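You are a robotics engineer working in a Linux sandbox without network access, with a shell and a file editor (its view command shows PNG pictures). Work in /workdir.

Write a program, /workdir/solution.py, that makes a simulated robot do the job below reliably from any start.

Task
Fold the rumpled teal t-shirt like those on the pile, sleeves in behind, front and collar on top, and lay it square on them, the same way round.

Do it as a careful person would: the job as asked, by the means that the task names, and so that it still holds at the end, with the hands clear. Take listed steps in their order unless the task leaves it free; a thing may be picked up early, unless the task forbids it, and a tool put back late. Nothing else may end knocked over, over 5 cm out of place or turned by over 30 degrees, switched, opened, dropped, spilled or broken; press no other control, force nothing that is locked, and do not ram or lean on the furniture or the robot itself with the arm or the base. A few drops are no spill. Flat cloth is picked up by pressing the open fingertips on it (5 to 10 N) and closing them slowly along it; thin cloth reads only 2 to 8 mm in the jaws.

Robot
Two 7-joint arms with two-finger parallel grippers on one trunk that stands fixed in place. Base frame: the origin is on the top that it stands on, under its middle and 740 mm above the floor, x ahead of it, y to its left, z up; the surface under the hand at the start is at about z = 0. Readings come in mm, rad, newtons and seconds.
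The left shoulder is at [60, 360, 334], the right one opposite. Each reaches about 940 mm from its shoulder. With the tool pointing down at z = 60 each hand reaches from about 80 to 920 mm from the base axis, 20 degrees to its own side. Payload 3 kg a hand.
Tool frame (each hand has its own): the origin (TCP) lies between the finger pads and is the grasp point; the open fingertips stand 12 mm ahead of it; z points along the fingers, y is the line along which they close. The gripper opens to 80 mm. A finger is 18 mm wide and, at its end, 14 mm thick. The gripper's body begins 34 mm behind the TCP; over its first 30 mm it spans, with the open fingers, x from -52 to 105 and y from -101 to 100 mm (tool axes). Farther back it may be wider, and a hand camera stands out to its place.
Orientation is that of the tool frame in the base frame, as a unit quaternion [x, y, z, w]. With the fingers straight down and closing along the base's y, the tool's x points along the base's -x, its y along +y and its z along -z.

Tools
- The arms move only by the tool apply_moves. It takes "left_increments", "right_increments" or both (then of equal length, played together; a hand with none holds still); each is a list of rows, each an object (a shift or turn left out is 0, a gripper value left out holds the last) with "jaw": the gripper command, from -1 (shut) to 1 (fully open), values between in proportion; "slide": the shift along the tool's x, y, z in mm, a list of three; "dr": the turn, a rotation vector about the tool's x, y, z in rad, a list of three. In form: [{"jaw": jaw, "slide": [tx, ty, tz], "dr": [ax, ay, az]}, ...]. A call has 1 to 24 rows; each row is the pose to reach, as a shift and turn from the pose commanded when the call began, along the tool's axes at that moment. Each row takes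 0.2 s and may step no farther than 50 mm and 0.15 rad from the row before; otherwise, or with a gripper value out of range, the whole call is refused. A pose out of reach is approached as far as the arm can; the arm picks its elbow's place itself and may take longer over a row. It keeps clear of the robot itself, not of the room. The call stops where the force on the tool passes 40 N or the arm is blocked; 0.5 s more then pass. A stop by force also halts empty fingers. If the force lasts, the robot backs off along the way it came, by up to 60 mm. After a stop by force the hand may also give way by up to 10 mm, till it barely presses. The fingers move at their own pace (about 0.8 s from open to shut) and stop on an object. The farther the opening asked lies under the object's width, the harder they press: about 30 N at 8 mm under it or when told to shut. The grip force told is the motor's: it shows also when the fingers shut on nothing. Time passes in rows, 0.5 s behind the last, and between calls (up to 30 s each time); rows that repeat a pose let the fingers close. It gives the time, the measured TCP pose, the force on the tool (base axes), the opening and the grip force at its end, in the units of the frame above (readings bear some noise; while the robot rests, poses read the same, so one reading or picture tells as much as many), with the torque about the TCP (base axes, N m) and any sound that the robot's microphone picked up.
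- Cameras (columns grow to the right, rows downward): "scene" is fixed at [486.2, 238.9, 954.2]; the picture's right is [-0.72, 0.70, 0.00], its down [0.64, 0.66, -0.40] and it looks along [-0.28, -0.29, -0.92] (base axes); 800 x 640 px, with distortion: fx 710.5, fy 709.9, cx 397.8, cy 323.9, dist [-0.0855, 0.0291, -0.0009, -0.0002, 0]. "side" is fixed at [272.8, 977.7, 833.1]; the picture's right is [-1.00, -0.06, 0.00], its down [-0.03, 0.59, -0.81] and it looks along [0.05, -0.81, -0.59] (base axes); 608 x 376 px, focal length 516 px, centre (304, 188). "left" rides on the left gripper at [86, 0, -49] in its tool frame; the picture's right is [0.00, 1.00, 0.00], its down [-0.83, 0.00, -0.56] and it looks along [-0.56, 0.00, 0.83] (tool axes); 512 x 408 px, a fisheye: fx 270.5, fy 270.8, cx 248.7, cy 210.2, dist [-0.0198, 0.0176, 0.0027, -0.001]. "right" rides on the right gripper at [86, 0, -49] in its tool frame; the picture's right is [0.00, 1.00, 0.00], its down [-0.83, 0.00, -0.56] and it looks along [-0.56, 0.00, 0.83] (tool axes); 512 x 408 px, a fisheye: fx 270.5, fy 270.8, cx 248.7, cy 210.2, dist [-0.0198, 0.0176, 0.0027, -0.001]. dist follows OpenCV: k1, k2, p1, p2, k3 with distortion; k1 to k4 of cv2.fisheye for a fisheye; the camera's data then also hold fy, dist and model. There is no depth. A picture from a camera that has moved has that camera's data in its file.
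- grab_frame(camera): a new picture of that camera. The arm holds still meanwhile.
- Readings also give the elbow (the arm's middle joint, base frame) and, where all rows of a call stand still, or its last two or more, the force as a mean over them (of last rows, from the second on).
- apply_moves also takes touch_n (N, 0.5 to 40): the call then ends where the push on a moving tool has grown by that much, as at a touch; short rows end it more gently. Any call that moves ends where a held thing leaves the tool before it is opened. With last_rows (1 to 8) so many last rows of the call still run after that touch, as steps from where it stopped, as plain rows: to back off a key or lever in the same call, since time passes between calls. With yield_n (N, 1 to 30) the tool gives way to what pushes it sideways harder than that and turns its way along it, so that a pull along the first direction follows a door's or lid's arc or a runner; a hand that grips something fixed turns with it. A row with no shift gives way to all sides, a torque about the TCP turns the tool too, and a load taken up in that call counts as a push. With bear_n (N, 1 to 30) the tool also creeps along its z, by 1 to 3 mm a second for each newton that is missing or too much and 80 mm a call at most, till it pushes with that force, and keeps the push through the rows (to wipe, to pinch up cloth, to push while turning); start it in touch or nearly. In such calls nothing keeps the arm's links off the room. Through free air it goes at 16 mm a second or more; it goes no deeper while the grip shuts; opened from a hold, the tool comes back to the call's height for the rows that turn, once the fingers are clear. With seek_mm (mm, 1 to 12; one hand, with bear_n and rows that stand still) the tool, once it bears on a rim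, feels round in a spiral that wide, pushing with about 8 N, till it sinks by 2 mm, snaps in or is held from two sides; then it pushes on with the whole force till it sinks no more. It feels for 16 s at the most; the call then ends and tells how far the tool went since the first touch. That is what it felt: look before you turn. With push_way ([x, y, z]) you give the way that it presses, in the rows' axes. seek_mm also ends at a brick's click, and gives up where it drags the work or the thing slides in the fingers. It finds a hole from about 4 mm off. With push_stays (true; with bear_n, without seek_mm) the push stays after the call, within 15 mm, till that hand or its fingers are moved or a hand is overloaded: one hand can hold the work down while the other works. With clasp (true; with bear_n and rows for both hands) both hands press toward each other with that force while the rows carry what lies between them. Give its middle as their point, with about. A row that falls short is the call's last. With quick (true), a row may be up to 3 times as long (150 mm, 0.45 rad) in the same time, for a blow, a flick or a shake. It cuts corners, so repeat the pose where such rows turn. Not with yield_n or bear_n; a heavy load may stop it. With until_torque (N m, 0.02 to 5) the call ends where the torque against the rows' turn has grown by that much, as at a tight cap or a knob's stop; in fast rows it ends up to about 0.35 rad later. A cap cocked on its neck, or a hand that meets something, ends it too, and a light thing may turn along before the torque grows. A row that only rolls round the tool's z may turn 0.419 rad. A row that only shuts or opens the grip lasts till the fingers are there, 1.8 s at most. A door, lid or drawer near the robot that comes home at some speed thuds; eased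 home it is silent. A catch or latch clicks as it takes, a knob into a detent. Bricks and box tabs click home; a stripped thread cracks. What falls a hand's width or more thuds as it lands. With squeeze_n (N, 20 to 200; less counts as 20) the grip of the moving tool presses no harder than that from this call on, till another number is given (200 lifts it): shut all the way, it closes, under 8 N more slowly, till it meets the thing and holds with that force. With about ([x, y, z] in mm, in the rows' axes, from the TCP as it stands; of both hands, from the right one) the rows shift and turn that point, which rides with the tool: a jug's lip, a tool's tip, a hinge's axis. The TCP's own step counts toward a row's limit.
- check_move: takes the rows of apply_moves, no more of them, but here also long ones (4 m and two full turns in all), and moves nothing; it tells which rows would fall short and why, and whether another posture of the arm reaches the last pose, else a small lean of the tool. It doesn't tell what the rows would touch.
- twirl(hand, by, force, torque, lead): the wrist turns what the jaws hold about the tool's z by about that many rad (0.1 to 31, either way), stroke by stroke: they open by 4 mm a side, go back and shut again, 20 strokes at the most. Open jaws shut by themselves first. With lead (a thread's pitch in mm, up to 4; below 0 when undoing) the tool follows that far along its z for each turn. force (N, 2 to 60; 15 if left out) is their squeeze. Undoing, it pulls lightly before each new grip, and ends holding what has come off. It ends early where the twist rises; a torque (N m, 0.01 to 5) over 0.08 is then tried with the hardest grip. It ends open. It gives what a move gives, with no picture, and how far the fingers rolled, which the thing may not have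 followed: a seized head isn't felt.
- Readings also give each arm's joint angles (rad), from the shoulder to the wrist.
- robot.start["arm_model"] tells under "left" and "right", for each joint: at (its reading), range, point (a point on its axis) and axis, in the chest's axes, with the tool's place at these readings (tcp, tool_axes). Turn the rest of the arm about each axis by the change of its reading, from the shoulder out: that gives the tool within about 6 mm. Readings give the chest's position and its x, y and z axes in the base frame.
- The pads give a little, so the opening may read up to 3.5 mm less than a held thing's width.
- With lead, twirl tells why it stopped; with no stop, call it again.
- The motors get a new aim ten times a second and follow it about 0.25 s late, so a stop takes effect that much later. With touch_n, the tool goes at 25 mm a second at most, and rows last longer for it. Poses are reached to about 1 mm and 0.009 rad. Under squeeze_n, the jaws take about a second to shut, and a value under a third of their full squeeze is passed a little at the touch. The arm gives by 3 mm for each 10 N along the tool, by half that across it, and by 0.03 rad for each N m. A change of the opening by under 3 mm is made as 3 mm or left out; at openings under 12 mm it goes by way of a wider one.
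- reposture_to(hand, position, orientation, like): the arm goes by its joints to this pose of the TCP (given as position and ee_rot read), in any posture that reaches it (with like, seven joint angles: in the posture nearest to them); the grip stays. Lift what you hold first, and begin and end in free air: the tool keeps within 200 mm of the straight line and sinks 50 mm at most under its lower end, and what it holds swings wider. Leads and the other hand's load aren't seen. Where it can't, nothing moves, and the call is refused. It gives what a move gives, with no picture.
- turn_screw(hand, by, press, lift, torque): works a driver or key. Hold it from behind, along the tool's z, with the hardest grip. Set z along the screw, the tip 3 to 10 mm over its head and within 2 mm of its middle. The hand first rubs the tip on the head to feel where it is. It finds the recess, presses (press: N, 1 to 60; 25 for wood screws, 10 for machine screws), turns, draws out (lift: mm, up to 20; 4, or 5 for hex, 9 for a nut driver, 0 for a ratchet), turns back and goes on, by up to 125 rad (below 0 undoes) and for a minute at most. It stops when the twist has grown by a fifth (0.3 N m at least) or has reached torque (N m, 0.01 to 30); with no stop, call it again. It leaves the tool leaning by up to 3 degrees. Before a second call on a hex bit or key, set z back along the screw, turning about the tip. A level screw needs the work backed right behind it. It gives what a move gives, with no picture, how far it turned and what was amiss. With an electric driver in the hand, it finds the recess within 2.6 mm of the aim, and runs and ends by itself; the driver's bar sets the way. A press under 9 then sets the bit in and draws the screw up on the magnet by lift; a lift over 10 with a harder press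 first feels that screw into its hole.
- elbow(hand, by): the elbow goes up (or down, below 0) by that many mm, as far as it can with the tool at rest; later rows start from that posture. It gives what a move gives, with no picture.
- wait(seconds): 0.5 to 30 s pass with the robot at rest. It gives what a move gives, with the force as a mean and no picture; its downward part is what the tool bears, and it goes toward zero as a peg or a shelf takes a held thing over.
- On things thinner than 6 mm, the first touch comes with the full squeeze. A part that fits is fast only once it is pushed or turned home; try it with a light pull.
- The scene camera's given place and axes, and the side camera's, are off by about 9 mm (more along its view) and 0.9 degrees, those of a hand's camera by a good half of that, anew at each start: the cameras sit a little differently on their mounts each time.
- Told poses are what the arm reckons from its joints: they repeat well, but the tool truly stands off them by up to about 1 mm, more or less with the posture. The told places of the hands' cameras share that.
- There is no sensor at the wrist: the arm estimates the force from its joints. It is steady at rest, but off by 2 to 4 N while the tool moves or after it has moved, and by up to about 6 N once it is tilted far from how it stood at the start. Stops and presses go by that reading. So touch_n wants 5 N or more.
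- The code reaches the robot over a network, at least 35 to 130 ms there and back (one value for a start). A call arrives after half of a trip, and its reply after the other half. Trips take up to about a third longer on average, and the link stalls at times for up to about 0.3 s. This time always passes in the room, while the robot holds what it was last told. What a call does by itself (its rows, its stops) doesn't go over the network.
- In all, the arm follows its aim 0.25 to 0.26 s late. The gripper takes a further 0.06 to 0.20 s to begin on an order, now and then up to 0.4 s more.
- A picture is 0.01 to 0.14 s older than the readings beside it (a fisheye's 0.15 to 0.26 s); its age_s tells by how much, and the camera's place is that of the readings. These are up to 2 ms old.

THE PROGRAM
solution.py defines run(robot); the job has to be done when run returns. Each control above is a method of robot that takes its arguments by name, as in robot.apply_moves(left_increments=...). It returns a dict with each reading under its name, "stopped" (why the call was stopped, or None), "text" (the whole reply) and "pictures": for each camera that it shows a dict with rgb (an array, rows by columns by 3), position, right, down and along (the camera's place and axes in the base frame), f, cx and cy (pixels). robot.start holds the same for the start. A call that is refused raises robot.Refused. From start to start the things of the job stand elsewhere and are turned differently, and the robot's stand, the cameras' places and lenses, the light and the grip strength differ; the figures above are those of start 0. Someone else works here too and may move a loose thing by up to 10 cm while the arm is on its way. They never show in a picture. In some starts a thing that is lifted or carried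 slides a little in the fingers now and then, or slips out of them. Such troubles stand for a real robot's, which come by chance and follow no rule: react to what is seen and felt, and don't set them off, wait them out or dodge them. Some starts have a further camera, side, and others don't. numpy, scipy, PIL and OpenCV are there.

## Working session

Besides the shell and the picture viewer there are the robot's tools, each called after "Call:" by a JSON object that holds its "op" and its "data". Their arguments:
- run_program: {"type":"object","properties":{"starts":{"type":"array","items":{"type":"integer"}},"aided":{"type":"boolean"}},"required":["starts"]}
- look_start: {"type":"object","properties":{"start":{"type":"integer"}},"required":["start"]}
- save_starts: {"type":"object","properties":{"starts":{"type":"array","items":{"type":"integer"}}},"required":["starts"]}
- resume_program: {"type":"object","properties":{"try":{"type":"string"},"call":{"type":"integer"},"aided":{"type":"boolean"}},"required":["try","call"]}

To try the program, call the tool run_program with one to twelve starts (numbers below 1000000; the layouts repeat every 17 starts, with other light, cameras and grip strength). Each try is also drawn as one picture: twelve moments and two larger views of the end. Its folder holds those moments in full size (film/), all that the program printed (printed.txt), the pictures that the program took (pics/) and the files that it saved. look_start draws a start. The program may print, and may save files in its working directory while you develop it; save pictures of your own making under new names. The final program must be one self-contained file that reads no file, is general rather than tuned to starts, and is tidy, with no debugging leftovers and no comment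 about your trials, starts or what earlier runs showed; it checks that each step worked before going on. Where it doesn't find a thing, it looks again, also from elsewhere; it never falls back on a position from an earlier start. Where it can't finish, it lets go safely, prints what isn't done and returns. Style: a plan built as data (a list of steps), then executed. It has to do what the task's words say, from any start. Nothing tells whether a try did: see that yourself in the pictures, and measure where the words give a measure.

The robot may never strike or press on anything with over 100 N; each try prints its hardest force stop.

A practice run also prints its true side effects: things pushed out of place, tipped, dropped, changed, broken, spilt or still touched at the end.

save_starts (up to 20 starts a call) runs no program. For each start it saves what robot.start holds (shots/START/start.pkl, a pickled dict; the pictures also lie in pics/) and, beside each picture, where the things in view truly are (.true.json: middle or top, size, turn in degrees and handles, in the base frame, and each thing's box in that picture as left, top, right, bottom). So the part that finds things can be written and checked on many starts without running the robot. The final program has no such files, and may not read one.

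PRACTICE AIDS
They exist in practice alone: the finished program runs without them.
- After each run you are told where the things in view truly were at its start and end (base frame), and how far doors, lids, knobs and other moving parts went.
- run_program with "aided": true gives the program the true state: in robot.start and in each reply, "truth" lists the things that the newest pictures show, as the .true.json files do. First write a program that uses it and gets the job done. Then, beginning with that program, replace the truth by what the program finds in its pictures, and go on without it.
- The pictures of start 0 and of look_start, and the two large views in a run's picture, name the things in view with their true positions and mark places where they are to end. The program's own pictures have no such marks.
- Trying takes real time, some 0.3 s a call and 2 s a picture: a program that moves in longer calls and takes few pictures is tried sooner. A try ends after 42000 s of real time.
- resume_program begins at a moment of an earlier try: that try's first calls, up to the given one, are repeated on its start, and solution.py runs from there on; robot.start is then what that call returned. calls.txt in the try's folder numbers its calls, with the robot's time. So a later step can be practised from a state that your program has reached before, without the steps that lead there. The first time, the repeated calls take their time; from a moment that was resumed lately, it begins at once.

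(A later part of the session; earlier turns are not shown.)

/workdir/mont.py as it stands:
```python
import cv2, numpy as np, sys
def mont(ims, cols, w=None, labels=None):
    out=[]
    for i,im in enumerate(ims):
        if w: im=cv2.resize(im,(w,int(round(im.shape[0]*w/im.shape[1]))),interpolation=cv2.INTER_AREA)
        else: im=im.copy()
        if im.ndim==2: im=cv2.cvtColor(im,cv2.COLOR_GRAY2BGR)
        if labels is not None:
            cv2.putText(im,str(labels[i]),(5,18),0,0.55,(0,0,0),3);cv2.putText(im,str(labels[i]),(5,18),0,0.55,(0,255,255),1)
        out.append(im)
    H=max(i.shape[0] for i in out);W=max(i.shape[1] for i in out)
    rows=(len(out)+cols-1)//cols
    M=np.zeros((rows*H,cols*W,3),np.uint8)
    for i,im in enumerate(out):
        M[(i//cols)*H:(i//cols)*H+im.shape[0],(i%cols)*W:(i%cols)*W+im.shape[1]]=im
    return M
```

```bash
cd /workdir && sed -n 740,1050p solution.py; cat ends.py
```

```text
def survey(job):
    """Sees the table from several places, and with that sets the cameras right and finds pile and shirt."""
    pictures = job.arms.robot.start['pictures']
    views = [] if job.setbacks else [View(pictures[hand], hand, OPEN) for hand in HANDS if hand in pictures]
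    for count, poses in enumerate(VIEWPOINTS, 1):
        job.arms.go(poses, step=90, quick=True, rest=2)
        views += job.take_views()
        if count < 3:
            continue
        mounts = calibrate(views, table_edges(views)[0])
        job.far, job.right = table_edges(views)
        for hand in HANDS:
            wood = np.median([view.wood for view in views if view.hand == hand], axis=0)
            job.cameras[hand] = dict(mount=mounts[hand], wood=wood)
        with suppress(Trouble):
            job.pile = Pile(views)
            job.shirt = loose_shirt(views, job.pile)
            return
    raise Trouble('the pile or the shirt is not to be seen')


def check_found(job):
    _, outward, span = find_hem(job.shirt)
    if job.shirt.area < 55000 or area(job.shirt.printed) > 1500 or not (200 < span < 295 and -60 < outward < 120):
        raise Trouble('the shirt does not lie on its front with its hem where both hands can take it')


def spread_out(job):
    """Hangs the shirt by its hem and draws it out along the table, front up and collar toward the pile.

    Toward the end the left hand leans aside, to keep clear of the right arm.
    """
    places, outward, span = find_hem(job.shirt)
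    places, arms = [places[hand] for hand in HANDS], job.arms
    poses = abreast(places, outward, TOUCH, spread=3, opening=36)
    job.take_hold(poses, -way(outward), wide=20)
    hem, x = between(poses).origin, min(job.far - 18, 570) - span / 2
    first = min(job.pile.shape.border[:, 1].min() - 3, 120)
    last = max(first - 445, job.right + 25, -440)
    arms.carry(pair(Frame(hem - 30 * way(outward), outward), size(places[0] - places[1]), 120, spread=6),
               pair(Frame((x, (hem[1] + first) / 2 - 45), max(outward, 45)), span, 450, spread=15),
               pair(Frame((x, first), 90), span, 440, spread=15), step=42)
    xs = max(x - span / 2, 276 if last < -270 else 0), x + span / 2
    arms.lay(pair(Frame((x, (first + last) / 2), 90), span, 235, spread=15, back=(-10, 0)),
             abreast([(x, 0.2 * first + 0.8 * last) for x in xs], 90, 110, spread=(-6, 15), back=(-12, -6)),
             abreast([(x, last) for x in xs], 90, 26, spread=(-12, 12), back=(-15, -10)), step=42)
    arms.release(-90, sweep=25, up=100)
    job.look(np.array([x, last + 195]))


def check_spread(job):
    frame = job.frame = find_chest(job.shirt)
    length, width = job.shirt.end(frame, 1, 0, 80), job.shirt.squared(frame, 230, 380)[1]
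    if abs(wrapped(frame.degrees + 90)) > 25 or length < 375 or width < 240:
        raise Trouble('the shirt does not lie flat')


def strip_place(job):
    """The frame of the first fold's line, from the collar's end on, with the shirt on the table and off the pile."""
    x_hem, x_collar = min(job.far - 268, 345), max(job.far - 340, 205)
    across = np.linspace(-10, 240, 26)
    for y in np.arange(40, -220, -5):
        frame = Frame((x_collar, y), heading((x_hem - x_collar, -345)))
        frame = frame.moved(0, -45 * frame.u[0])
        gap = job.pile.gap(frame.point(np.interp(across, (-10, 50, 140, 240), (12, 0, 0, 25)), across)).min()
        if gap >= 75 or (gap >= 25 and frame.point(430, 0)[1] < job.right + 20):
            break
    return frame


def turn_over(job):
    """Hangs the shirt by the fold line of its far side and lays it on its front, that side now folded in.

    The fingers open wide, so that they gather the back of the shirt along with its front.
    """
    frame, shirt, arms = job.frame, job.shirt, job.arms
    opening, line = 56, HALF + 3
    low = shirt.end(frame, 1, HALF, 30) - 50
    side = np.dot(shirt.side(frame, 1, 250, low), (1, low))
    places = frame.point(np.array([45, low]), np.array([line, side - (HEM_LENGTH / 2 - 3 - line)]))
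    span = size(places[0] - places[1])
    grip = Frame(places.mean(0), heading(places[0] - places[1]) - 90)
    job.take_hold(pair(grip, span, TOUCH, spread=-4, opening=opening), -grip.u)
    strip, taut = strip_place(job), span + 6
    fold = strip.moved(45 + taut / 2, 0, 90)
    arms.carry(pair(grip.moved(-70), taut, 170, spread=-4), pair(grip.moved(-130), taut, 375, spread=-4),
               pair(fold.moved(360), taut, 370, spread=-4), step=38, rest=1)
    arms.lay(pair(fold.moved(85), taut, 85, spread=-4),
             pair(fold.moved(opening / 2 - 4), taut, 24, spread=-6, back=(12, 0)), step=32)
    arms.release(fold.degrees + 180, sweep=2, opening=50)
    job.look(strip.point(215, 150))


def check_turned(job):
    shirt, frame = job.shirt, Frame(job.shirt.centre, -82)
    offset, slope = shirt.side(frame, -1, -130, 190)
    frame = frame.moved(0, offset, np.degrees(np.arctan(slope)))
    frame = job.frame = frame.moved(shirt.end(frame, -1, 40))
    length, astray = shirt.end(frame, 1, 120, 60), -frame.coords(shirt.border)[1].min()
    width = np.nanmedian(shirt.reach(frame, 'v', 1, np.linspace(250, length - 30, 20)))
    if area(shirt.printed) > 800 or length < 375 or not 140 < width < 305 or astray > 25:
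        raise Trouble('the shirt does not lie flat on its front with one side folded in')


def fold_side(job):
    """Folds the far side in by its sleeve and its corner of the hem, drawing the shirt away from the robot."""
    frame, shirt = job.frame, job.shirt
    slack = np.array([34, 18])    # cloth that the fold takes up, at the sleeve and at the hem

    def on_table(us, vs):
        return np.minimum(vs, (job.far - 22 - frame.point(us, 0)[:, 0]) / frame.v[0])

    us = np.arange(30, 200, CELL)
    reach = on_table(us, ndimage.minimum_filter1d(np.nan_to_num(shirt.reach(frame, 'v', 1, us)), 15))
    sleeve = np.argmax(reach - 0.1 * np.abs(us - 80))
    hem = frame.coords(shirt.border[np.argmax(shirt.border @ (frame.u + frame.v))])[0] - 21
    us = np.array([us[sleeve], hem])
    vs = on_table(us, np.array([reach[sleeve], np.nanmin(shirt.reach(frame, 'v', 1, [hem - 8, hem]))]) - 6)
    job.take_hold(abreast(frame.point(us, vs), frame.degrees + 90, TOUCH, spread=-4, opening=32), -frame.v)
    pull = np.clip(min(job.far - 208, 365) - frame.point(hem, 0)[0], 15, 70)
    frame = frame.moved(hem, HALF + pull, -np.clip(frame.degrees + 87, 0, 10)).moved(-hem, -HALF)
    radii = vs - 2 * HALF - slack / 2
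    arc = [abreast(frame.point(us, vs - radii * (1 - np.cos(np.pi * share))), frame.degrees + 90,
                   TOUCH + 6 + np.array([7, 2]) * share + 0.78 * np.maximum(radii, 0) * np.sin(np.pi * share),
                   spread=-4, back=8 * share) for share in (0, 0.2, 0.35, 0.5, 0.65, 0.8, 1)]
    job.arms.lay(*arc, step=30)
    job.arms.release(frame.degrees - 90, sweep=45)
    job.look(frame.point(215, HALF))


def check_strip(job):
    shirt = job.shirt
    frame, job.width = shirt.squared(Frame(shirt.centre, 93), -180, 170)
    frame = job.frame = frame.moved(shirt.end(frame, -1, 0, 60))
    length, widest = shirt.end(frame, 1, 45, 10), np.ptp(frame.coords(shirt.border)[1])
    if area(shirt.printed) > 800 or length < 375 or job.width < 140 or widest > 228:
        raise Trouble('the sides are not folded in evenly')


def fold_across(job):
    """Rolls the collar half over the hem half, low enough for the sleeves to stay between the two.

    The shirt is first slid along till the left arm reaches the hem, which is looked for again on the way.
    """
    frame, shirt, arms = job.frame, job.shirt, job.arms
    span, opening, inset, height = np.clip(job.width - 28, 148, 165), 50, 14, 85
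    shoulders = np.array([shirt.end(frame, 1, side * span / 2) for side in (1, -1)])
    grip, skew = frame.moved(shoulders.mean() - inset), np.degrees(np.arctan((shoulders[0] - shoulders[1]) / span))
    poses = pair(grip.moved(turn=-skew), span, TOUCH + 2, spread=14, back=4, opening=opening)
    job.take_hold(poses, -frame.u, wide=30)
    slides = np.arange(0, 220, 5)
    slide = slides[np.argmax(size(frame.point(slides + 20, span / 2) - SHOULDER['left'][:2]) < 735)]
    taut = span + 2
    arms.carry(pair(grip.moved(slide - 35, 0, -skew), taut, 110 if slide > 50 else height, spread=(15, 20)),
               pair(grip.moved(slide - 160), taut, height, spread=(15, 20)),
               pair(frame.moved(slide + 120, 0, skew), taut, height, spread=(15, 20)), step=30, rest=1)
    below = teal_map(job.take_views(), FLAT + 3) & (np.abs(frame.coords(GRID)[1]) < 130) & (job.pile.gap(GRID) > 0)
    hem = frame.moved(Shape(below).end(frame, -1, 0, 60))
    end = hem.moved(inset + opening / 2, 0, skew)
    arms.lay(pair(end.moved(35), taut, 70, spread=(15, 20)), pair(end, taut, 30, spread=14), step=25)
    arms.release(frame.degrees + 180, sweep=55, up=70)
    job.look(hem.point(110, 0))


def check_packet(job):
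    shirt = job.shirt
    frame, job.width = shirt.squared(Frame(shirt.centre, 93), -75, 85)
    frame = job.frame = frame.moved(shirt.end(frame, 1, 0, 60))
    length = -frame.coords(shirt.border)[0].min()
    if not (170 < length < 280 and 140 < job.width < 240) or area(shirt.printed) < 800:
        raise Trouble('the shirt is not folded in half with its front on top')


def lift_packet(job, span):
    """Lifts the folded shirt by its open end, and tells how far its fold hangs below the hands.

    The hands lean back, so that the outer fingers reach down to the table and sweep up the lowest layers.
    """
    frame, opening, margin = job.frame, 66, 8
    edge = np.mean([job.shirt.end(frame, -1, side * span / 2) for side in (1, -1)])
    grip = frame.moved(edge - margin + opening / 2)
    poses = pair(grip.moved(-1), span - 2, TOUCH + 7, spread=14, back=6, opening=opening)
    job.take_hold(poses, frame.u, wide=30, press=9)
    job.arms.carry(pair(grip.moved(35), span, 65, spread=17), rest=1)
    u, v = frame.coords(GRID)
    for view in job.take_views():
        corner = (np.abs(u - edge + 5) < 20) & (np.abs(SIDE[view.hand] * v - 70) < 25)
        if area(view.colours(FLAT)[0] & corner) > 200:
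            raise Trouble('the fingers have not caught all layers')
    halfway = Frame((450, job.pile.frame.origin[1] - 120), (grip.degrees + job.pile.frame.degrees) / 2)
    job.arms.carry(pair(grip.moved(70), span, 130, spread=17), pair(grip.moved(150), span, 300, spread=17),
                   pair(halfway, span, 310, spread=17))
    return 21 - (edge - margin + opening)


def seek_pile(job, span):
    """Holds the packet beyond the pile's fold, and finds the pile anew if it has been moved."""
    views = []
    for place in ((145, 0), (190, -110), (60, -220)):
        job.arms.carry(pair(job.pile.frame.moved(*place), span, 300, spread=14), rest=1)
        views += job.take_views()
        with suppress(Trouble):
            job.pile = Pile(views) if job.pile.has_moved(views) else job.pile
            return
    raise Trouble('the pile is not to be seen')


def draped(hand, pose, along, floor):
    """The pose at which cloth is laid to its end. A hand that has to stay higher or tilt draws it less far."""
    for give in range(0, 44, 2):
        got = within_reach(hand, pose._replace(position=pose.position + at(give * along, 0)), floor)
        off = got.position - pose.position + got.turn.apply([0, 0, 12]) - pose.turn.apply([0, 0, 12])
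        if off[:2] @ along >= off[2] / 2:
            break
    return got


def stack(job):
    """Carries the packet over, sets its fold on the pile's and lays it down from there."""
    arms, span = job.arms, 148
    length = lift_packet(job, span)
    seek_pile(job, span)
    pile, arms.floor = job.pile.frame.moved(turn=-2.5), Pile.TOP + 24
    collar = pile.moved(job.pile.length / 2 - length)
    end = {hand: draped(hand, pose, pile.u, arms.floor) for hand, pose in pair(collar, span, 78, spread=14).items()}
    arms.lay(pair(pile.moved(145), span, 300, spread=14),
             pair(pile.moved(120), span, Pile.TOP + length, spread=14),
             pair(pile.moved(40), span, Pile.TOP + 0.8 * length, spread=14),
             pair(collar.moved(40), span, 118, spread=14), end, step=25)
    job.on_pile = True
    arms.release(pile.degrees + 180, sweep=12, up=70, opening=44)
    arms.floor = 0
    arms.travel(pair(pile.moved(60), 200, 220, spread=10),
                pair(pile.moved(max(10, 385 - pile.origin[0])), 240, 320, opening=OPEN))


def lies_square(views, pile):
    """Whether the views show a print above the pile's own, in line with it, and no cloth hanging out."""
    with suppress(Trouble):
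        mask = teal_map(views, Pile.TOP + 10) & (pile.gap(GRID) < 80)
        mask = (pieces(mask, 20000) or [mask])[0]
        height = print_height(views, mask, range(Pile.TOP - 6, Pile.TOP + 50, 6))
        top = Shape(mask, views, height)
        chest = find_chest(top, pile.frame.degrees)
        along, aside = pile.frame.coords(chest.point(CANDLE, 0))
        overhang, turn = pile.gap(top.border).max(), wrapped(chest.degrees - pile.frame.degrees)
        return height >= Pile.TOP + 6 and -10 < along < 60 and abs(aside) < 30 and abs(turn) < 20 and overhang < 35
    return False


def check_stack(job):
    if not lies_square(job.take_views(), job.pile):
        job.arms.travel(overhead(job.pile.frame.origin))
        if not lies_square(job.take_views(), job.pile):
            raise Trouble('the shirt does not lie neat and square on the pile')


# ---------------------------------------------------------------- the plan

Step = namedtuple('Step', 'name do check')
PLAN = [
    Step('find the shirt and the pile', survey, check_found),
    Step('spread the shirt out, front up', spread_out, check_spread),
    Step('turn it over with one side folded in', turn_over, check_turned),
    Step('fold the other side in', fold_side, check_strip),
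    Step('fold the collar half over the hem half', fold_across, check_packet),
    Step('lay it square on the pile', stack, check_stack),
]
MOST_SETBACKS = 6


def take_stock(job, failed):
    """Looks again after a step has failed, and tells how many steps of the plan hold good."""
    if job.shirt is None:
        return 0
    job.look_at_pile()
    job.look(job.shirt.centre)
    job.arms.untwist()
    for done in range(min(failed + 1, len(PLAN) - 1), 0, -1):
        with suppress(Trouble):
            PLAN[done - 1].check(job)
            return done
    raise Trouble('the shirt lies in a way from which no step can go on')


def attempt(job, done):
    """Does and checks the next step, and tells how many steps of the plan hold good after it."""
    step = PLAN[done]
    try:
        step.do(job)
        step.check(job)
        return done + 1
    except Trouble as trouble:
        job.setbacks += 1
        if job.on_pile or job.setbacks > MOST_SETBACKS:
            raise
        print(f'Setback in "{step.name}": {trouble}.')
    job.arms.put_back()
    return take_stock(job, done)


def run(robot):
    job, done = Job(robot), 0
    try:
        while done < len(PLAN):
            done = attempt(job, done)
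        print('The shirt lies folded on the pile.')
    except (Trouble, ValueError, IndexError) as trouble:
        job.arms.put_back()
        print(f'Not done ({trouble}):', '; '.join(step.name for step in PLAN[done:]) + '.')
"""ends.py RUN: the large end view from each try's film.png -> tmp/a.png"""
import sys,glob,cv2,numpy as np
from mont import mont
ims=[];lab=[]
for d in sorted(glob.glob(f'runs/{sys.argv[1]}_start*'),key=lambda d:int(d.split('start')[1])):
    im=cv2.imread(d+'/film.png'); c=im[600:,710:1210]; ims.append(np.clip(c*1.25,0,255).astype(np.uint8)); lab.append(d.split('start')[1])
cv2.imwrite('tmp/a.png',mont(ims,4,None,lab))
```

Call:
{"op": "run_program", "data": {"starts": [170,171,172,173,174,175,176,177,178,179,180,181], "aided": false}}

```text
start 170: the program ran to its end; ended at 120 s after 76 calls; force stops 0; side effects: none; picture: runs/028_start170/film.png
truly, at the start (base frame, mm): teal t-shirt middle [337.0, -287.0, 11.0], its own corners (two of the hem, then the upper outer ends) [[394.0, -145.0, 2.0], [542.0, -366.0, 2.0], [263.0, -436.0, 3.0], [280.0, -98.0, 1.0]], the middle of its top edge [219.0, -310.0, 3.0], 55% lying open; folded teal t-shirt middle [388.0, 212.0, 31.0], turned 118.0 degrees; folded blue t-shirt middle [382.0, 207.0, 10.0], turned 115.0 degrees
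truly, at the end (base frame, mm): teal t-shirt middle [391.0, 214.0, 55.0], its own corners (two of the hem, then the upper outer ends) [[328.0, 125.0, 57.0], [305.0, 185.0, 64.0], [397.0, 162.0, 58.0], [403.0, 202.0, 47.0]], the middle of its top edge [295.0, 178.0, 56.0], 27% lying open; folded teal t-shirt middle [388.0, 212.0, 31.0], turned 118.0 degrees; folded blue t-shirt middle [382.0, 207.0, 10.0], turned 115.0 degrees; wax bar middle [360.0, 470.0, 9.0], turned 82.0 degrees; candle tin middle [480.0, 480.0, 10.0], turned 100.0 degrees; green mailer left inner wall middle [455.0, 606.0, 2.0], turned to -0.0 degrees (shut 90.0, open 0.0)
truly, parts that move: green mailer left inner wall turns from 90 (shut) to 0 (open) degrees: -0 at the start, -0 to -0 on the way, -0 at the end; green mailer left wall top turns from 90 (shut) to 0 (open) degrees: -0 at the start, -0 to -0 on the way, -0 at the end; green mailer left outer wall turns from 90 (shut) to 0 (open) degrees: -0 at the start, -0 to -0 on the way, -0 at the end; green mailer left back ear turns from 90 (shut) to 0 (open) degrees: 0 at the start, 0 to 0 on the way, 0 at the end; green mailer left lid wing turns from 90 (shut) to 0 (open) degrees: 0 at the start, 0 to 0 on the way, 0 at the end
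The shirt lies folded on the pile.

start 171: the program ran to its end; ended at 116 s after 76 calls; force stops 0; side effects: none; picture: runs/028_start171/film.png
truly, at the start (base frame, mm): teal t-shirt middle [334.0, -299.0, 11.0], its own corners (two of the hem, then the upper outer ends) [[379.0, -153.0, 2.0], [545.0, -361.0, 2.0], [273.0, -454.0, 3.0], [262.0, -115.0, 1.0]], the middle of its top edge [218.0, -332.0, 3.0], 55% lying open; folded teal t-shirt middle [432.0, 261.0, 31.0], turned 106.0 degrees; folded blue t-shirt middle [423.0, 249.0, 10.0], turned 103.0 degrees
truly, at the end (base frame, mm): teal t-shirt middle [434.0, 254.0, 55.0], its own corners (two of the hem, then the upper outer ends) [[343.0, 200.0, 56.0], [333.0, 263.0, 54.0], [428.0, 208.0, 69.0], [451.0, 234.0, 49.0]], the middle of its top edge [343.0, 236.0, 57.0], 25% lying open; folded teal t-shirt middle [432.0, 261.0, 31.0], turned 106.0 degrees; wax bar middle [360.0, 470.0, 9.0], turned 82.0 degrees; candle tin middle [480.0, 480.0, 10.0], turned 100.0 degrees; folded blue t-shirt middle [423.0, 249.0, 10.0], turned 103.0 degrees; green mailer left inner wall middle [455.0, 606.0, 2.0], turned to -0.0 degrees (shut 90.0, open 0.0); green mailer left wall top middle [455.0, 640.0, 2.0], turned to -0.0 degrees (shut 90.0, open 0.0); green mailer left outer wall middle [455.0, 675.0, 2.0], turned to -0.0 degrees (shut 90.0, open 0.0); green mailer left back ear middle [379.0, 690.0, 2.0], turned to 0.0 degrees (shut 90.0, open 0.0)
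truly, parts that move: green mailer left inner wall turns from 90 (shut) to 0 (open) degrees: -0 at the start, -0 to -0 on the way, -0 at the end; green mailer left wall top turns from 90 (shut) to 0 (open) degrees: -0 at the start, -0 to -0 on the way, -0 at the end; green mailer left outer wall turns from 90 (shut) to 0 (open) degrees: -0 at the start, -0 to -0 on the way, -0 at the end; green mailer left front ear turns from 90 (shut) to 0 (open) degrees: -0 at the start, -0 to -0 on the way, -0 at the end; green mailer left back ear turns from 90 (shut) to 0 (open) degrees: 0 at the start, 0 to 0 on the way, 0 at the end; green mailer left lid wing turns from 90 (shut) to 0 (open) degrees: 0 at the start, 0 to 0 on the way, 0 at the end
The shirt lies folded on the pile.

start 172: the program ran to its end; ended at 117 s after 79 calls; force stops 0; side effects: none; picture: runs/028_start172/film.png
truly, at the start (base frame, mm): teal t-shirt middle [315.0, -378.0, 11.0], its own corners (two of the hem, then the upper outer ends) [[398.0, -249.0, 2.0], [502.0, -494.0, 2.0], [216.0, -511.0, 3.0], [295.0, -182.0, 1.0]], the middle of its top edge [195.0, -378.0, 3.0], 55% lying open; folded teal t-shirt middle [338.0, 114.0, 31.0], turned 76.0 degrees; folded blue t-shirt middle [328.0, 115.0, 10.0], turned 73.0 degrees
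truly, at the end (base frame, mm): teal t-shirt middle [336.0, 112.0, 54.0], its own corners (two of the hem, then the upper outer ends) [[225.0, 93.0, 55.0], [240.0, 172.0, 54.0], [308.0, 57.0, 57.0], [330.0, 124.0, 47.0]], the middle of its top edge [243.0, 152.0, 56.0], 27% lying open; folded teal t-shirt middle [338.0, 114.0, 31.0], turned 76.0 degrees; folded blue t-shirt middle [328.0, 115.0, 10.0], turned 73.0 degrees; candle tin middle [430.0, 380.0, 10.0], turned 100.0 degrees; wax bar middle [310.0, 370.0, 9.0], turned 82.0 degrees; green mailer left inner wall middle [405.0, 506.0, 2.0], turned to -0.0 degrees (shut 90.0, open 0.0)
truly, parts that move: green mailer left inner wall turns from 90 (shut) to 0 (open) degrees: -0 at the start, -0 to -0 on the way, -0 at the end; green mailer left wall top turns from 90 (shut) to 0 (open) degrees: -0 at the start, -0 to -0 on the way, -0 at the end; green mailer left outer wall turns from 90 (shut) to 0 (open) degrees: -0 at the start, -0 to -0 on the way, -0 at the end; green mailer left front ear turns from 90 (shut) to 0 (open) degrees: -0 at the start, -0 to -0 on the way, -0 at the end; green mailer left back ear turns from 90 (shut) to 0 (open) degrees: 0 at the start, 0 to 0 on the way, 0 at the end; green mailer left lid wing turns from 90 (shut) to 0 (open) degrees: 0 at the start, 0 to 0 on the way, 0 at the end
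The shirt lies folded on the pile.

start 173: the program ran to its end; ended at 116 s after 79 calls; force stops 0; side effects: none; picture: runs/028_start173/film.png
truly, at the start (base frame, mm): teal t-shirt middle [341.0, -99.0, 11.0], its own corners (two of the hem, then the upper outer ends) [[453.0, 7.0, 2.0], [494.0, -257.0, 2.0], [212.0, -203.0, 3.0], [370.0, 97.0, 1.0]], the middle of its top edge [224.0, -70.0, 3.0], 55% lying open; folded teal t-shirt middle [322.0, 339.0, 31.0], turned 95.0 degrees; folded blue t-shirt middle [310.0, 331.0, 10.0], turned 93.0 degrees
truly, at the end (base frame, mm): teal t-shirt middle [331.0, 338.0, 55.0], its own corners (two of the hem, then the upper outer ends) [[234.0, 297.0, 51.0], [235.0, 366.0, 58.0], [318.0, 292.0, 65.0], [328.0, 332.0, 46.0]], the middle of its top edge [232.0, 315.0, 56.0], 26% lying open; folded teal t-shirt middle [322.0, 339.0, 31.0], turned 95.0 degrees; wax bar middle [360.0, 570.0, 9.0], turned 82.0 degrees; folded blue t-shirt middle [310.0, 331.0, 10.0], turned 93.0 degrees; candle tin middle [480.0, 580.0, 10.0], turned 100.0 degrees; green mailer left inner wall middle [455.0, 706.0, 2.0], turned to -0.0 degrees (shut 90.0, open 0.0); green mailer left wall top middle [455.0, 740.0, 2.0], turned to -0.0 degrees (shut 90.0, open 0.0)
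truly, parts that move: green mailer left inner wall turns from 90 (shut) to 0 (open) degrees: -0 at the start, -0 to -0 on the way, -0 at the end; green mailer left wall top turns from 90 (shut) to 0 (open) degrees: -0 at the start, -0 to -0 on the way, -0 at the end; green mailer left lid wing turns from 90 (shut) to 0 (open) degrees: 0 at the start, 0 to 0 on the way, 0 at the end; green mailer left back ear turns from 90 (shut) to 0 (open) degrees: 0 at the start, 0 to 0 on the way, 0 at the end; green mailer left outer wall turns from 90 (shut) to 0 (open) degrees: -0 at the start, -0 to -0 on the way, -0 at the end
The shirt lies folded on the pile.

start 174: the program ran to its end; ended at 110 s after 76 calls; force stops 0; side effects: none; picture: runs/028_start174/film.png
truly, at the start (base frame, mm): teal t-shirt middle [335.0, -301.0, 11.0], its own corners (two of the hem, then the upper outer ends) [[423.0, -176.0, 2.0], [517.0, -425.0, 2.0], [230.0, -430.0, 3.0], [324.0, -104.0, 1.0]], the middle of its top edge [215.0, -297.0, 3.0], 55% lying open; folded teal t-shirt middle [449.0, 172.0, 31.0], turned 90.0 degrees; folded blue t-shirt middle [439.0, 169.0, 10.0], turned 88.0 degrees
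truly, at the end (base frame, mm): teal t-shirt middle [452.0, 172.0, 54.0], its own corners (two of the hem, then the upper outer ends) [[352.0, 136.0, 55.0], [351.0, 208.0, 50.0], [444.0, 112.0, 57.0], [448.0, 187.0, 46.0]], the middle of its top edge [351.0, 150.0, 66.0], 27% lying open; folded teal t-shirt middle [449.0, 172.0, 31.0], turned 90.0 degrees; folded blue t-shirt middle [439.0, 169.0, 10.0], turned 88.0 degrees; candle tin middle [480.0, 480.0, 10.0], turned 100.0 degrees; wax bar middle [360.0, 470.0, 9.0], turned 82.0 degrees; green mailer left inner wall middle [455.0, 606.0, 2.0], turned to -0.0 degrees (shut 90.0, open 0.0)
truly, parts that move: green mailer left inner wall turns from 90 (shut) to 0 (open) degrees: -0 at the start, -0 to -0 on the way, -0 at the end; green mailer left wall top turns from 90 (shut) to 0 (open) degrees: -0 at the start, -0 to -0 on the way, -0 at the end; green mailer left outer wall turns from 90 (shut) to 0 (open) degrees: -0 at the start, -0 to -0 on the way, -0 at the end; green mailer left back ear turns from 90 (shut) to 0 (open) degrees: 0 at the start, 0 to 0 on the way, 0 at the end
The shirt lies folded on the pile.

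start 175: the program ran to its end; ended at 114 s after 76 calls; force stops 0; side effects: none; picture: runs/028_start175/film.png
truly, at the start (base frame, mm): teal t-shirt middle [357.0, -290.0, 11.0], its own corners (two of the hem, then the upper outer ends) [[366.0, -136.0, 2.0], [577.0, -299.0, 2.0], [336.0, -454.0, 3.0], [244.0, -128.0, 1.0]], the middle of its top edge [253.0, -349.0, 3.0], 55% lying open; folded teal t-shirt middle [402.0, 224.0, 31.0], turned 113.0 degrees; folded blue t-shirt middle [395.0, 217.0, 10.0], turned 111.0 degrees
truly, at the end (base frame, mm): teal t-shirt middle [406.0, 223.0, 56.0], its own corners (two of the hem, then the upper outer ends) [[328.0, 155.0, 50.0], [301.0, 214.0, 53.0], [392.0, 177.0, 69.0], [447.0, 221.0, 58.0]], the middle of its top edge [328.0, 167.0, 57.0], 26% lying open; folded teal t-shirt middle [402.0, 224.0, 31.0], turned 113.0 degrees; folded blue t-shirt middle [395.0, 217.0, 10.0], turned 111.0 degrees; wax bar middle [360.0, 470.0, 9.0], turned 82.0 degrees; candle tin middle [480.0, 480.0, 10.0], turned 100.0 degrees; green mailer left inner wall middle [455.0, 606.0, 2.0], turned to -0.0 degrees (shut 90.0, open 0.0); green mailer left wall top middle [455.0, 640.0, 2.0], turned to -0.0 degrees (shut 90.0, open 0.0)
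truly, parts that move: green mailer left inner wall turns from 90 (shut) to 0 (open) degrees: -0 at the start, -0 to -0 on the way, -0 at the end; green mailer left wall top turns from 90 (shut) to 0 (open) degrees: -0 at the start, -0 to -0 on the way, -0 at the end; green mailer left outer wall turns from 90 (shut) to 0 (open) degrees: -0 at the start, -0 to -0 on the way, -0 at the end
The shirt lies folded on the pile.

start 176: the program ran to its end; ended at 110 s after 76 calls; force stops 0; side effects: none; picture: runs/028_start176/film.png
truly, at the start (base frame, mm): teal t-shirt middle [316.0, -267.0, 11.0], its own corners (two of the hem, then the upper outer ends) [[363.0, -121.0, 2.0], [526.0, -332.0, 2.0], [254.0, -421.0, 3.0], [247.0, -82.0, 1.0]], the middle of its top edge [200.0, -298.0, 3.0], 55% lying open; folded teal t-shirt middle [337.0, 130.0, 31.0], turned 106.0 degrees
truly, at the end (base frame, mm): teal t-shirt middle [343.0, 129.0, 53.0], its own corners (two of the hem, then the upper outer ends) [[255.0, 43.0, 58.0], [232.0, 134.0, 47.0], [356.0, 74.0, 55.0], [333.0, 150.0, 47.0]], the middle of its top edge [248.0, 86.0, 50.0], 28% lying open; folded teal t-shirt middle [337.0, 130.0, 31.0], turned 106.0 degrees; folded blue t-shirt middle [327.0, 118.0, 10.0], turned 103.0 degrees; wax bar middle [310.0, 420.0, 9.0], turned 82.0 degrees; candle tin middle [430.0, 430.0, 10.0], turned 100.0 degrees; green mailer left inner wall middle [405.0, 556.0, 2.0], turned to -0.0 degrees (shut 90.0, open 0.0)
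truly, parts that move: green mailer left inner wall turns from 90 (shut) to 0 (open) degrees: -0 at the start, -0 to -0 on the way, -0 at the end; green mailer left wall top turns from 90 (shut) to 0 (open) degrees: -0 at the start, -0 to -0 on the way, -0 at the end; green mailer left outer wall turns from 90 (shut) to 0 (open) degrees: -0 at the start, -0 to -0 on the way, -0 at the end; green mailer left front ear turns from 90 (shut) to 0 (open) degrees: -0 at the start, -0 to -0 on the way, -0 at the end; green mailer left back ear turns from 90 (shut) to 0 (open) degrees: 0 at the start, 0 to 0 on the way, 0 at the end
The shirt lies folded on the pile.

start 177: the program ran to its end; ended at 113 s after 76 calls; force stops 0; side effects: none; picture: runs/028_start177/film.png
truly, at the start (base frame, mm): teal t-shirt middle [296.0, -102.0, 11.0], its own corners (two of the hem, then the upper outer ends) [[340.0, 45.0, 2.0], [508.0, -163.0, 2.0], [237.0, -258.0, 3.0], [223.0, 81.0, 1.0]], the middle of its top edge [181.0, -136.0, 3.0], 55% lying open; folded teal t-shirt middle [280.0, 350.0, 31.0], turned 95.0 degrees; folded blue t-shirt middle [268.0, 342.0, 10.0], turned 93.0 degrees; candle tin middle [430.0, 580.0, 10.0], turned 100.0 degrees
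truly, at the end (base frame, mm): teal t-shirt middle [280.0, 352.0, 54.0], its own corners (two of the hem, then the upper outer ends) [[185.0, 291.0, 63.0], [167.0, 368.0, 56.0], [253.0, 303.0, 57.0], [287.0, 383.0, 50.0]], the middle of its top edge [181.0, 339.0, 53.0], 26% lying open; folded teal t-shirt middle [280.0, 350.0, 31.0], turned 95.0 degrees; candle tin middle [430.0, 580.0, 10.0], turned 100.0 degrees; wax bar middle [310.0, 570.0, 9.0], turned 82.0 degrees; folded blue t-shirt middle [268.0, 342.0, 10.0], turned 93.0 degrees; green mailer left inner wall middle [405.0, 706.0, 2.0], turned to -0.0 degrees (shut 90.0, open 0.0); green mailer left wall top middle [405.0, 740.0, 2.0], turned to -0.0 degrees (shut 90.0, open 0.0); green mailer left outer wall middle [405.0, 775.0, 2.0], turned to -0.0 degrees (shut 90.0, open 0.0); green mailer left back ear middle [329.0, 790.0, 2.0], turned to 0.0 degrees (shut 90.0, open 0.0)
truly, parts that move: green mailer left inner wall turns from 90 (shut) to 0 (open) degrees: -0 at the start, -0 to -0 on the way, -0 at the end; green mailer left lid wing turns from 90 (shut) to 0 (open) degrees: 0 at the start, 0 to 0 on the way, 0 at the end; green mailer left wall top turns from 90 (shut) to 0 (open) degrees: -0 at the start, -0 to -0 on the way, -0 at the end; green mailer left outer wall turns from 90 (shut) to 0 (open) degrees: -0 at the start, -0 to -0 on the way, -0 at the end; green mailer left back ear turns from 90 (shut) to 0 (open) degrees: 0 at the start, 0 to 0 on the way, 0 at the end
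The shirt lies folded on the pile.

start 178: the program ran to its end; ended at 117 s after 76 calls; force stops 0; side effects: none; picture: runs/028_start178/film.png
truly, at the start (base frame, mm): teal t-shirt middle [337.0, -299.0, 11.0], its own corners (two of the hem, then the upper outer ends) [[370.0, -149.0, 2.0], [552.0, -344.0, 2.0], [288.0, -458.0, 3.0], [251.0, -121.0, 1.0]], the middle of its top edge [224.0, -341.0, 3.0], 55% lying open; folded teal t-shirt middle [342.0, 222.0, 31.0], turned 61.0 degrees
truly, at the end (base frame, mm): teal t-shirt middle [345.0, 216.0, 55.0], its own corners (two of the hem, then the upper outer ends) [[232.0, 232.0, 54.0], [275.0, 288.0, 65.0], [305.0, 183.0, 56.0], [354.0, 220.0, 47.0]], the middle of its top edge [257.0, 266.0, 57.0], 26% lying open; folded teal t-shirt middle [342.0, 222.0, 31.0], turned 61.0 degrees; folded blue t-shirt middle [333.0, 218.0, 10.0], turned 58.0 degrees; candle tin middle [480.0, 480.0, 10.0], turned 100.0 degrees; wax bar middle [360.0, 470.0, 9.0], turned 82.0 degrees; green mailer left inner wall middle [455.0, 606.0, 2.0], turned to -0.0 degrees (shut 90.0, open 0.0)
truly, parts that move: green mailer left inner wall turns from 90 (shut) to 0 (open) degrees: -0 at the start, -0 to -0 on the way, -0 at the end; green mailer left wall top turns from 90 (shut) to 0 (open) degrees: -0 at the start, -0 to -0 on the way, -0 at the end; green mailer left outer wall turns from 90 (shut) to 0 (open) degrees: -0 at the start, -0 to -0 on the way, -0 at the end; green mailer left back ear turns from 90 (shut) to 0 (open) degrees: 0 at the start, 0 to 0 on the way, 0 at the end; green mailer left lid wing turns from 90 (shut) to 0 (open) degrees: 0 at the start, 0 to 0 on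 the way, 0 at the end; green mailer left front ear turns from 90 (shut) to 0 (open) degrees: -0 at the start, -0 to -0 on the way, -0 at the end
The shirt lies folded on the pile.

start 179: the program ran to its end; ended at 111 s after 76 calls; force stops 0; side effects: none; picture: runs/028_start179/film.png
truly, at the start (base frame, mm): teal t-shirt middle [300.0, -157.0, 11.0], its own corners (two of the hem, then the upper outer ends) [[392.0, -34.0, 2.0], [478.0, -286.0, 2.0], [191.0, -283.0, 3.0], [295.0, 40.0, 1.0]], the middle of its top edge [180.0, -149.0, 3.0], 55% lying open; folded teal t-shirt middle [303.0, 164.0, 31.0], turned 58.0 degrees
truly, at the end (base frame, mm): teal t-shirt middle [301.0, 157.0, 55.0], its own corners (two of the hem, then the upper outer ends) [[196.0, 177.0, 54.0], [232.0, 241.0, 52.0], [256.0, 115.0, 57.0], [302.0, 198.0, 55.0]], the middle of its top edge [225.0, 220.0, 50.0], 26% lying open; folded teal t-shirt middle [303.0, 164.0, 31.0], turned 58.0 degrees; folded blue t-shirt middle [294.0, 162.0, 10.0], turned 55.0 degrees; candle tin middle [430.0, 530.0, 10.0], turned 100.0 degrees
truly, parts that move: green mailer left inner wall turns from 90 (shut) to 0 (open) degrees: -0 at the start, -0 to -0 on the way, -0 at the end
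The shirt lies folded on the pile.

start 180: the program ran to its end; ended at 109 s after 76 calls; force stops 0; side effects: none; picture: runs/028_start180/film.png
truly, at the start (base frame, mm): teal t-shirt middle [316.0, -314.0, 11.0], its own corners (two of the hem, then the upper outer ends) [[374.0, -172.0, 2.0], [521.0, -394.0, 2.0], [242.0, -462.0, 3.0], [261.0, -124.0, 1.0]], the middle of its top edge [198.0, -336.0, 3.0], 55% lying open; folded teal t-shirt middle [305.0, 182.0, 31.0], turned 63.0 degrees
truly, at the end (base frame, mm): teal t-shirt middle [304.0, 176.0, 54.0], its own corners (two of the hem, then the upper outer ends) [[203.0, 186.0, 57.0], [235.0, 250.0, 47.0], [255.0, 149.0, 59.0], [300.0, 200.0, 46.0]], the middle of its top edge [224.0, 239.0, 48.0], 28% lying open; folded teal t-shirt middle [305.0, 182.0, 31.0], turned 63.0 degrees; folded blue t-shirt middle [296.0, 178.0, 10.0], turned 61.0 degrees; wax bar middle [360.0, 470.0, 9.0], turned 82.0 degrees; candle tin middle [480.0, 480.0, 10.0], turned 100.0 degrees
truly, parts that move: green mailer left inner wall turns from 90 (shut) to 0 (open) degrees: -0 at the start, -0 to -0 on the way, -0 at the end; green mailer left wall top turns from 90 (shut) to 0 (open) degrees: -0 at the start, -0 to -0 on the way, -0 at the end; green mailer left outer wall turns from 90 (shut) to 0 (open) degrees: -0 at the start, -0 to -0 on the way, -0 at the end; green mailer left lid wing turns from 90 (shut) to 0 (open) degrees: 0 at the start, 0 to 0 on the way, 0 at the end; green mailer left back ear turns from 90 (shut) to 0 (open) degrees: 0 at the start, 0 to 0 on the way, 0 at the end
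The shirt lies folded on the pile.

start 181: the program ran to its end; ended at 112 s after 76 calls; force stops 0; side effects: none; picture: runs/028_start181/film.png
truly, at the start (base frame, mm): teal t-shirt middle [294.0, -145.0, 11.0], its own corners (two of the hem, then the upper outer ends) [[375.0, -15.0, 2.0], [482.0, -259.0, 2.0], [196.0, -280.0, 3.0], [271.0, 51.0, 1.0]], the middle of its top edge [173.0, -147.0, 3.0], 55% lying open; folded teal t-shirt middle [402.0, 186.0, 31.0], turned 84.0 degrees; folded blue t-shirt middle [392.0, 188.0, 10.0], turned 82.0 degrees
truly, at the end (base frame, mm): teal t-shirt middle [406.0, 182.0, 55.0], its own corners (two of the hem, then the upper outer ends) [[303.0, 131.0, 57.0], [318.0, 238.0, 46.0], [386.0, 133.0, 53.0], [411.0, 160.0, 50.0]], the middle of its top edge [317.0, 218.0, 56.0], 27% lying open; folded teal t-shirt middle [402.0, 186.0, 31.0], turned 84.0 degrees; folded blue t-shirt middle [392.0, 188.0, 10.0], turned 82.0 degrees; candle tin middle [430.0, 530.0, 10.0], turned 100.0 degrees; wax bar middle [310.0, 520.0, 9.0], turned 82.0 degrees
truly, parts that move: green mailer left inner wall turns from 90 (shut) to 0 (open) degrees: -0 at the start, -0 to -0 on the way, -0 at the end
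The shirt lies folded on the pile.
```

```bash
cd /workdir && cp solution.py tmp/solution_028.py && python ends.py 028 && python -c "
import cv2; im=cv2.imread('tmp/a.png'); print(im.shape)"; ls runs/028_start170 runs/028_start170/film runs/028_start170/pics | head -80
```

```text
(1200, 2000, 3)
runs/028_start170:
calls.txt
film
film.png
pics
printed.txt
solution.py

runs/028_start170/film:
00_0s.png
01_13s.png
02_23s.png
03_35s.png
04_45s.png
05_57s.png
06_65s.png
07_81s.png
08_87s.png
09_100s.png
10_107s.png
11_120s.png

runs/028_start170/pics:
000_left.json
000_left.png
000_right.json
000_right.png
000_scene.json
000_scene.png
000_side.json
000_side.png
002_left.json
002_left.png
003_right.json
003_right.png
005_left.json
005_left.png
006_right.json
006_right.png
009_left.json
009_left.png
010_right.json
010_right.png
013_left.json
013_left.png
014_right.json
014_right.png
024_left.json
024_left.png
025_right.json
025_right.png
028_left.json
028_left.png
029_right.json
029_right.png
039_left.json
039_left.png
040_right.json
040_right.png
043_left.json
043_left.png
044_right.json
044_right.png
052_left.json
052_left.png
053_right.json
053_right.png
056_left.json
056_left.png
057_right.json
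057_right.png
062_left.json
062_left.png
063_right.json
063_right.png
069_left.json
069_left.png
070_right.json
070_right.png
073_left.json
```

View /workdir/tmp/a.png

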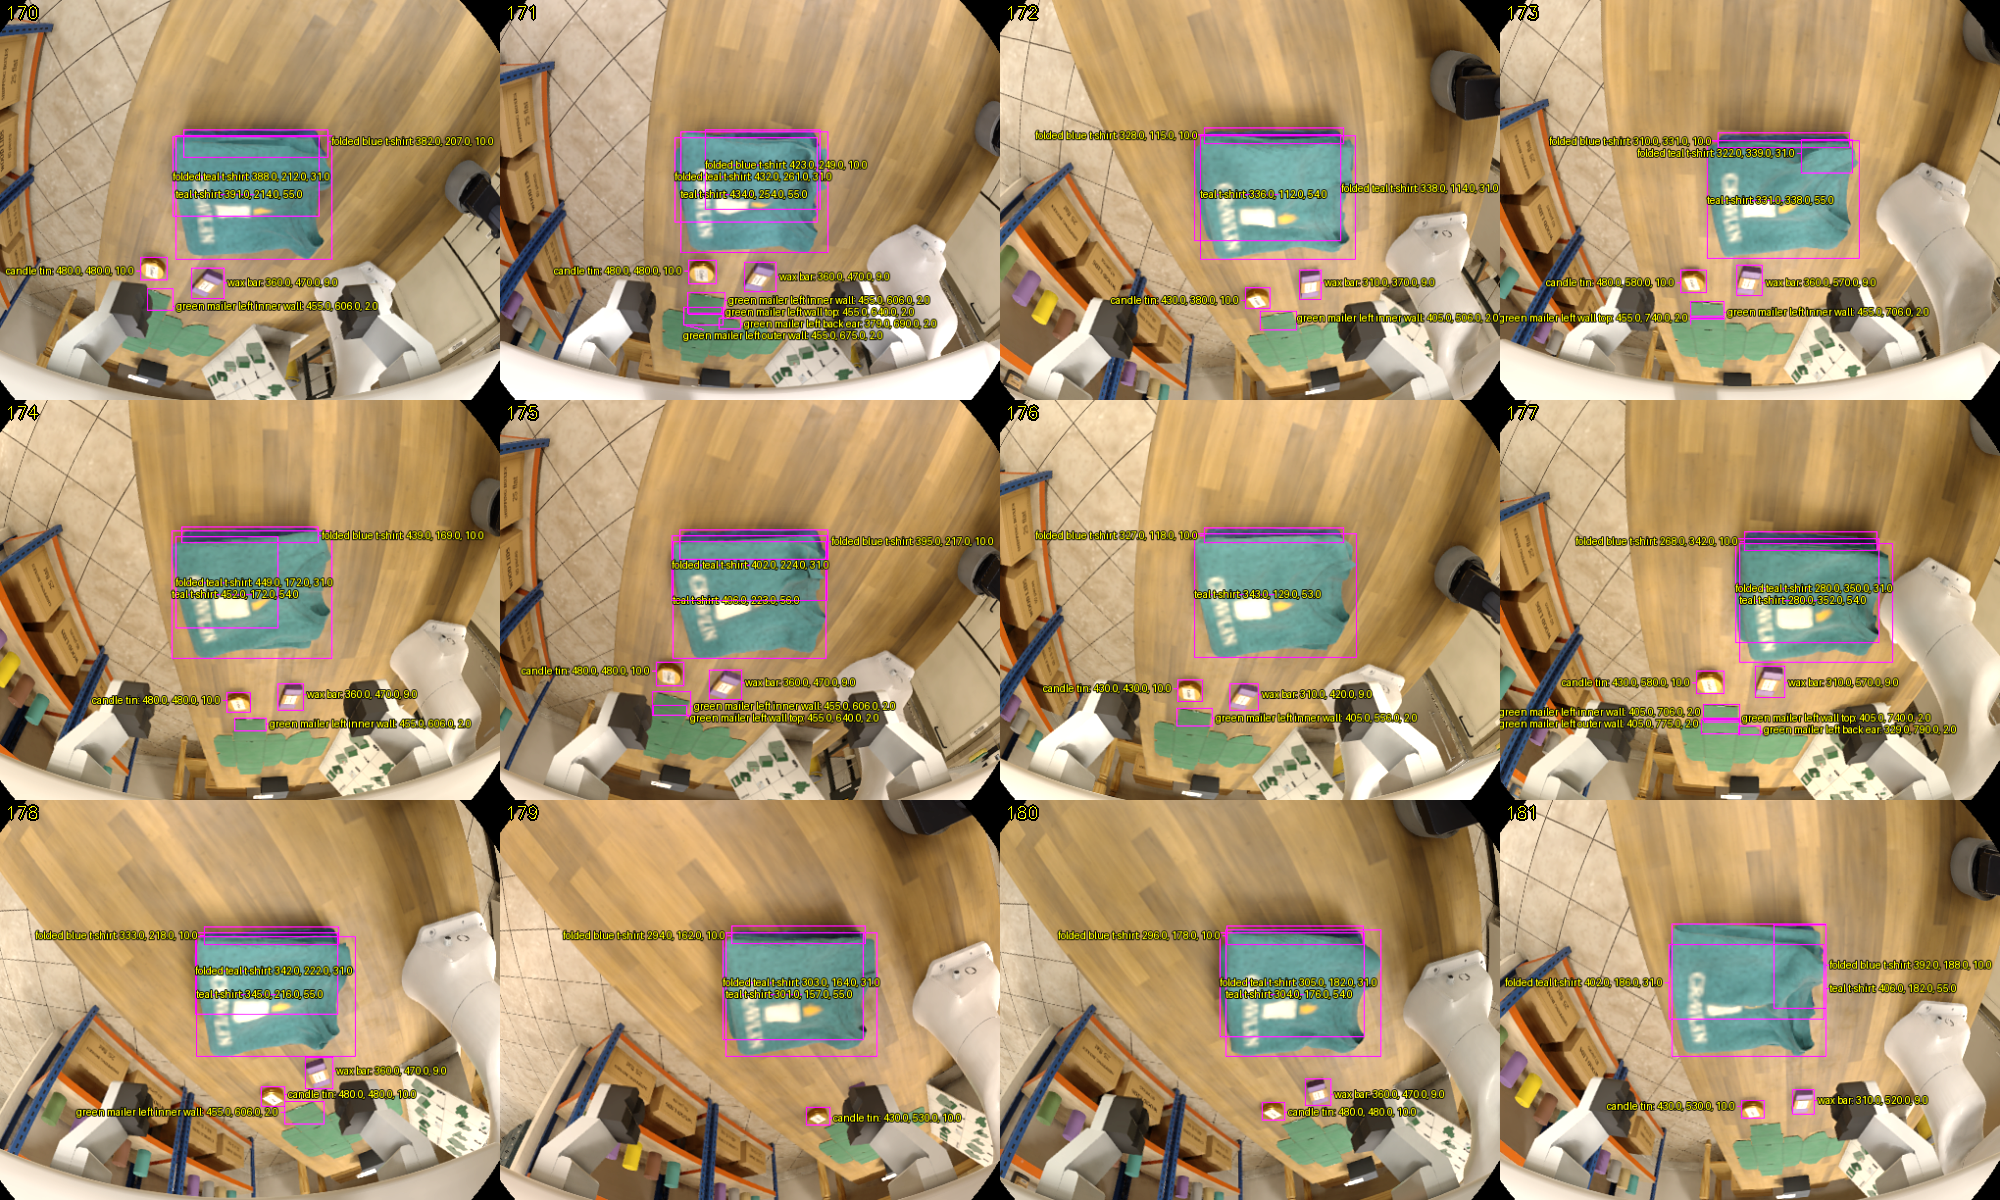

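```bash
cd /workdir && cat > lastpics.py <<'EOF'
"""lastpics.py RUN: the program's last two hand pictures of each try, cropped -> tmp/a.png"""
import sys,glob,cv2,numpy as np
from mont import mont
ims=[];lab=[]
for d in sorted(glob.glob(f'runs/{sys.argv[1]}_start*'),key=lambda d:int(d.split('start')[1])):
    for h in ('left','right'):
        f=sorted(glob.glob(f'{d}/pics/*_{h}.png'))[-1]
        im=cv2.imread(f)[70:300,130:390]; im=cv2.resize(im,None,fx=1.28,fy=1.28,interpolation=cv2.INTER_CUBIC)
        im=np.clip(im*(150/np.percentile(im,70)),0,255).astype(np.uint8)
        ims.append(im); lab.append(d.split('start')[1]+h[0])
cv2.imwrite('tmp/a.png',mont(ims,6,None,lab))
EOF
python lastpics.py 028
```

```text
(no output)
```

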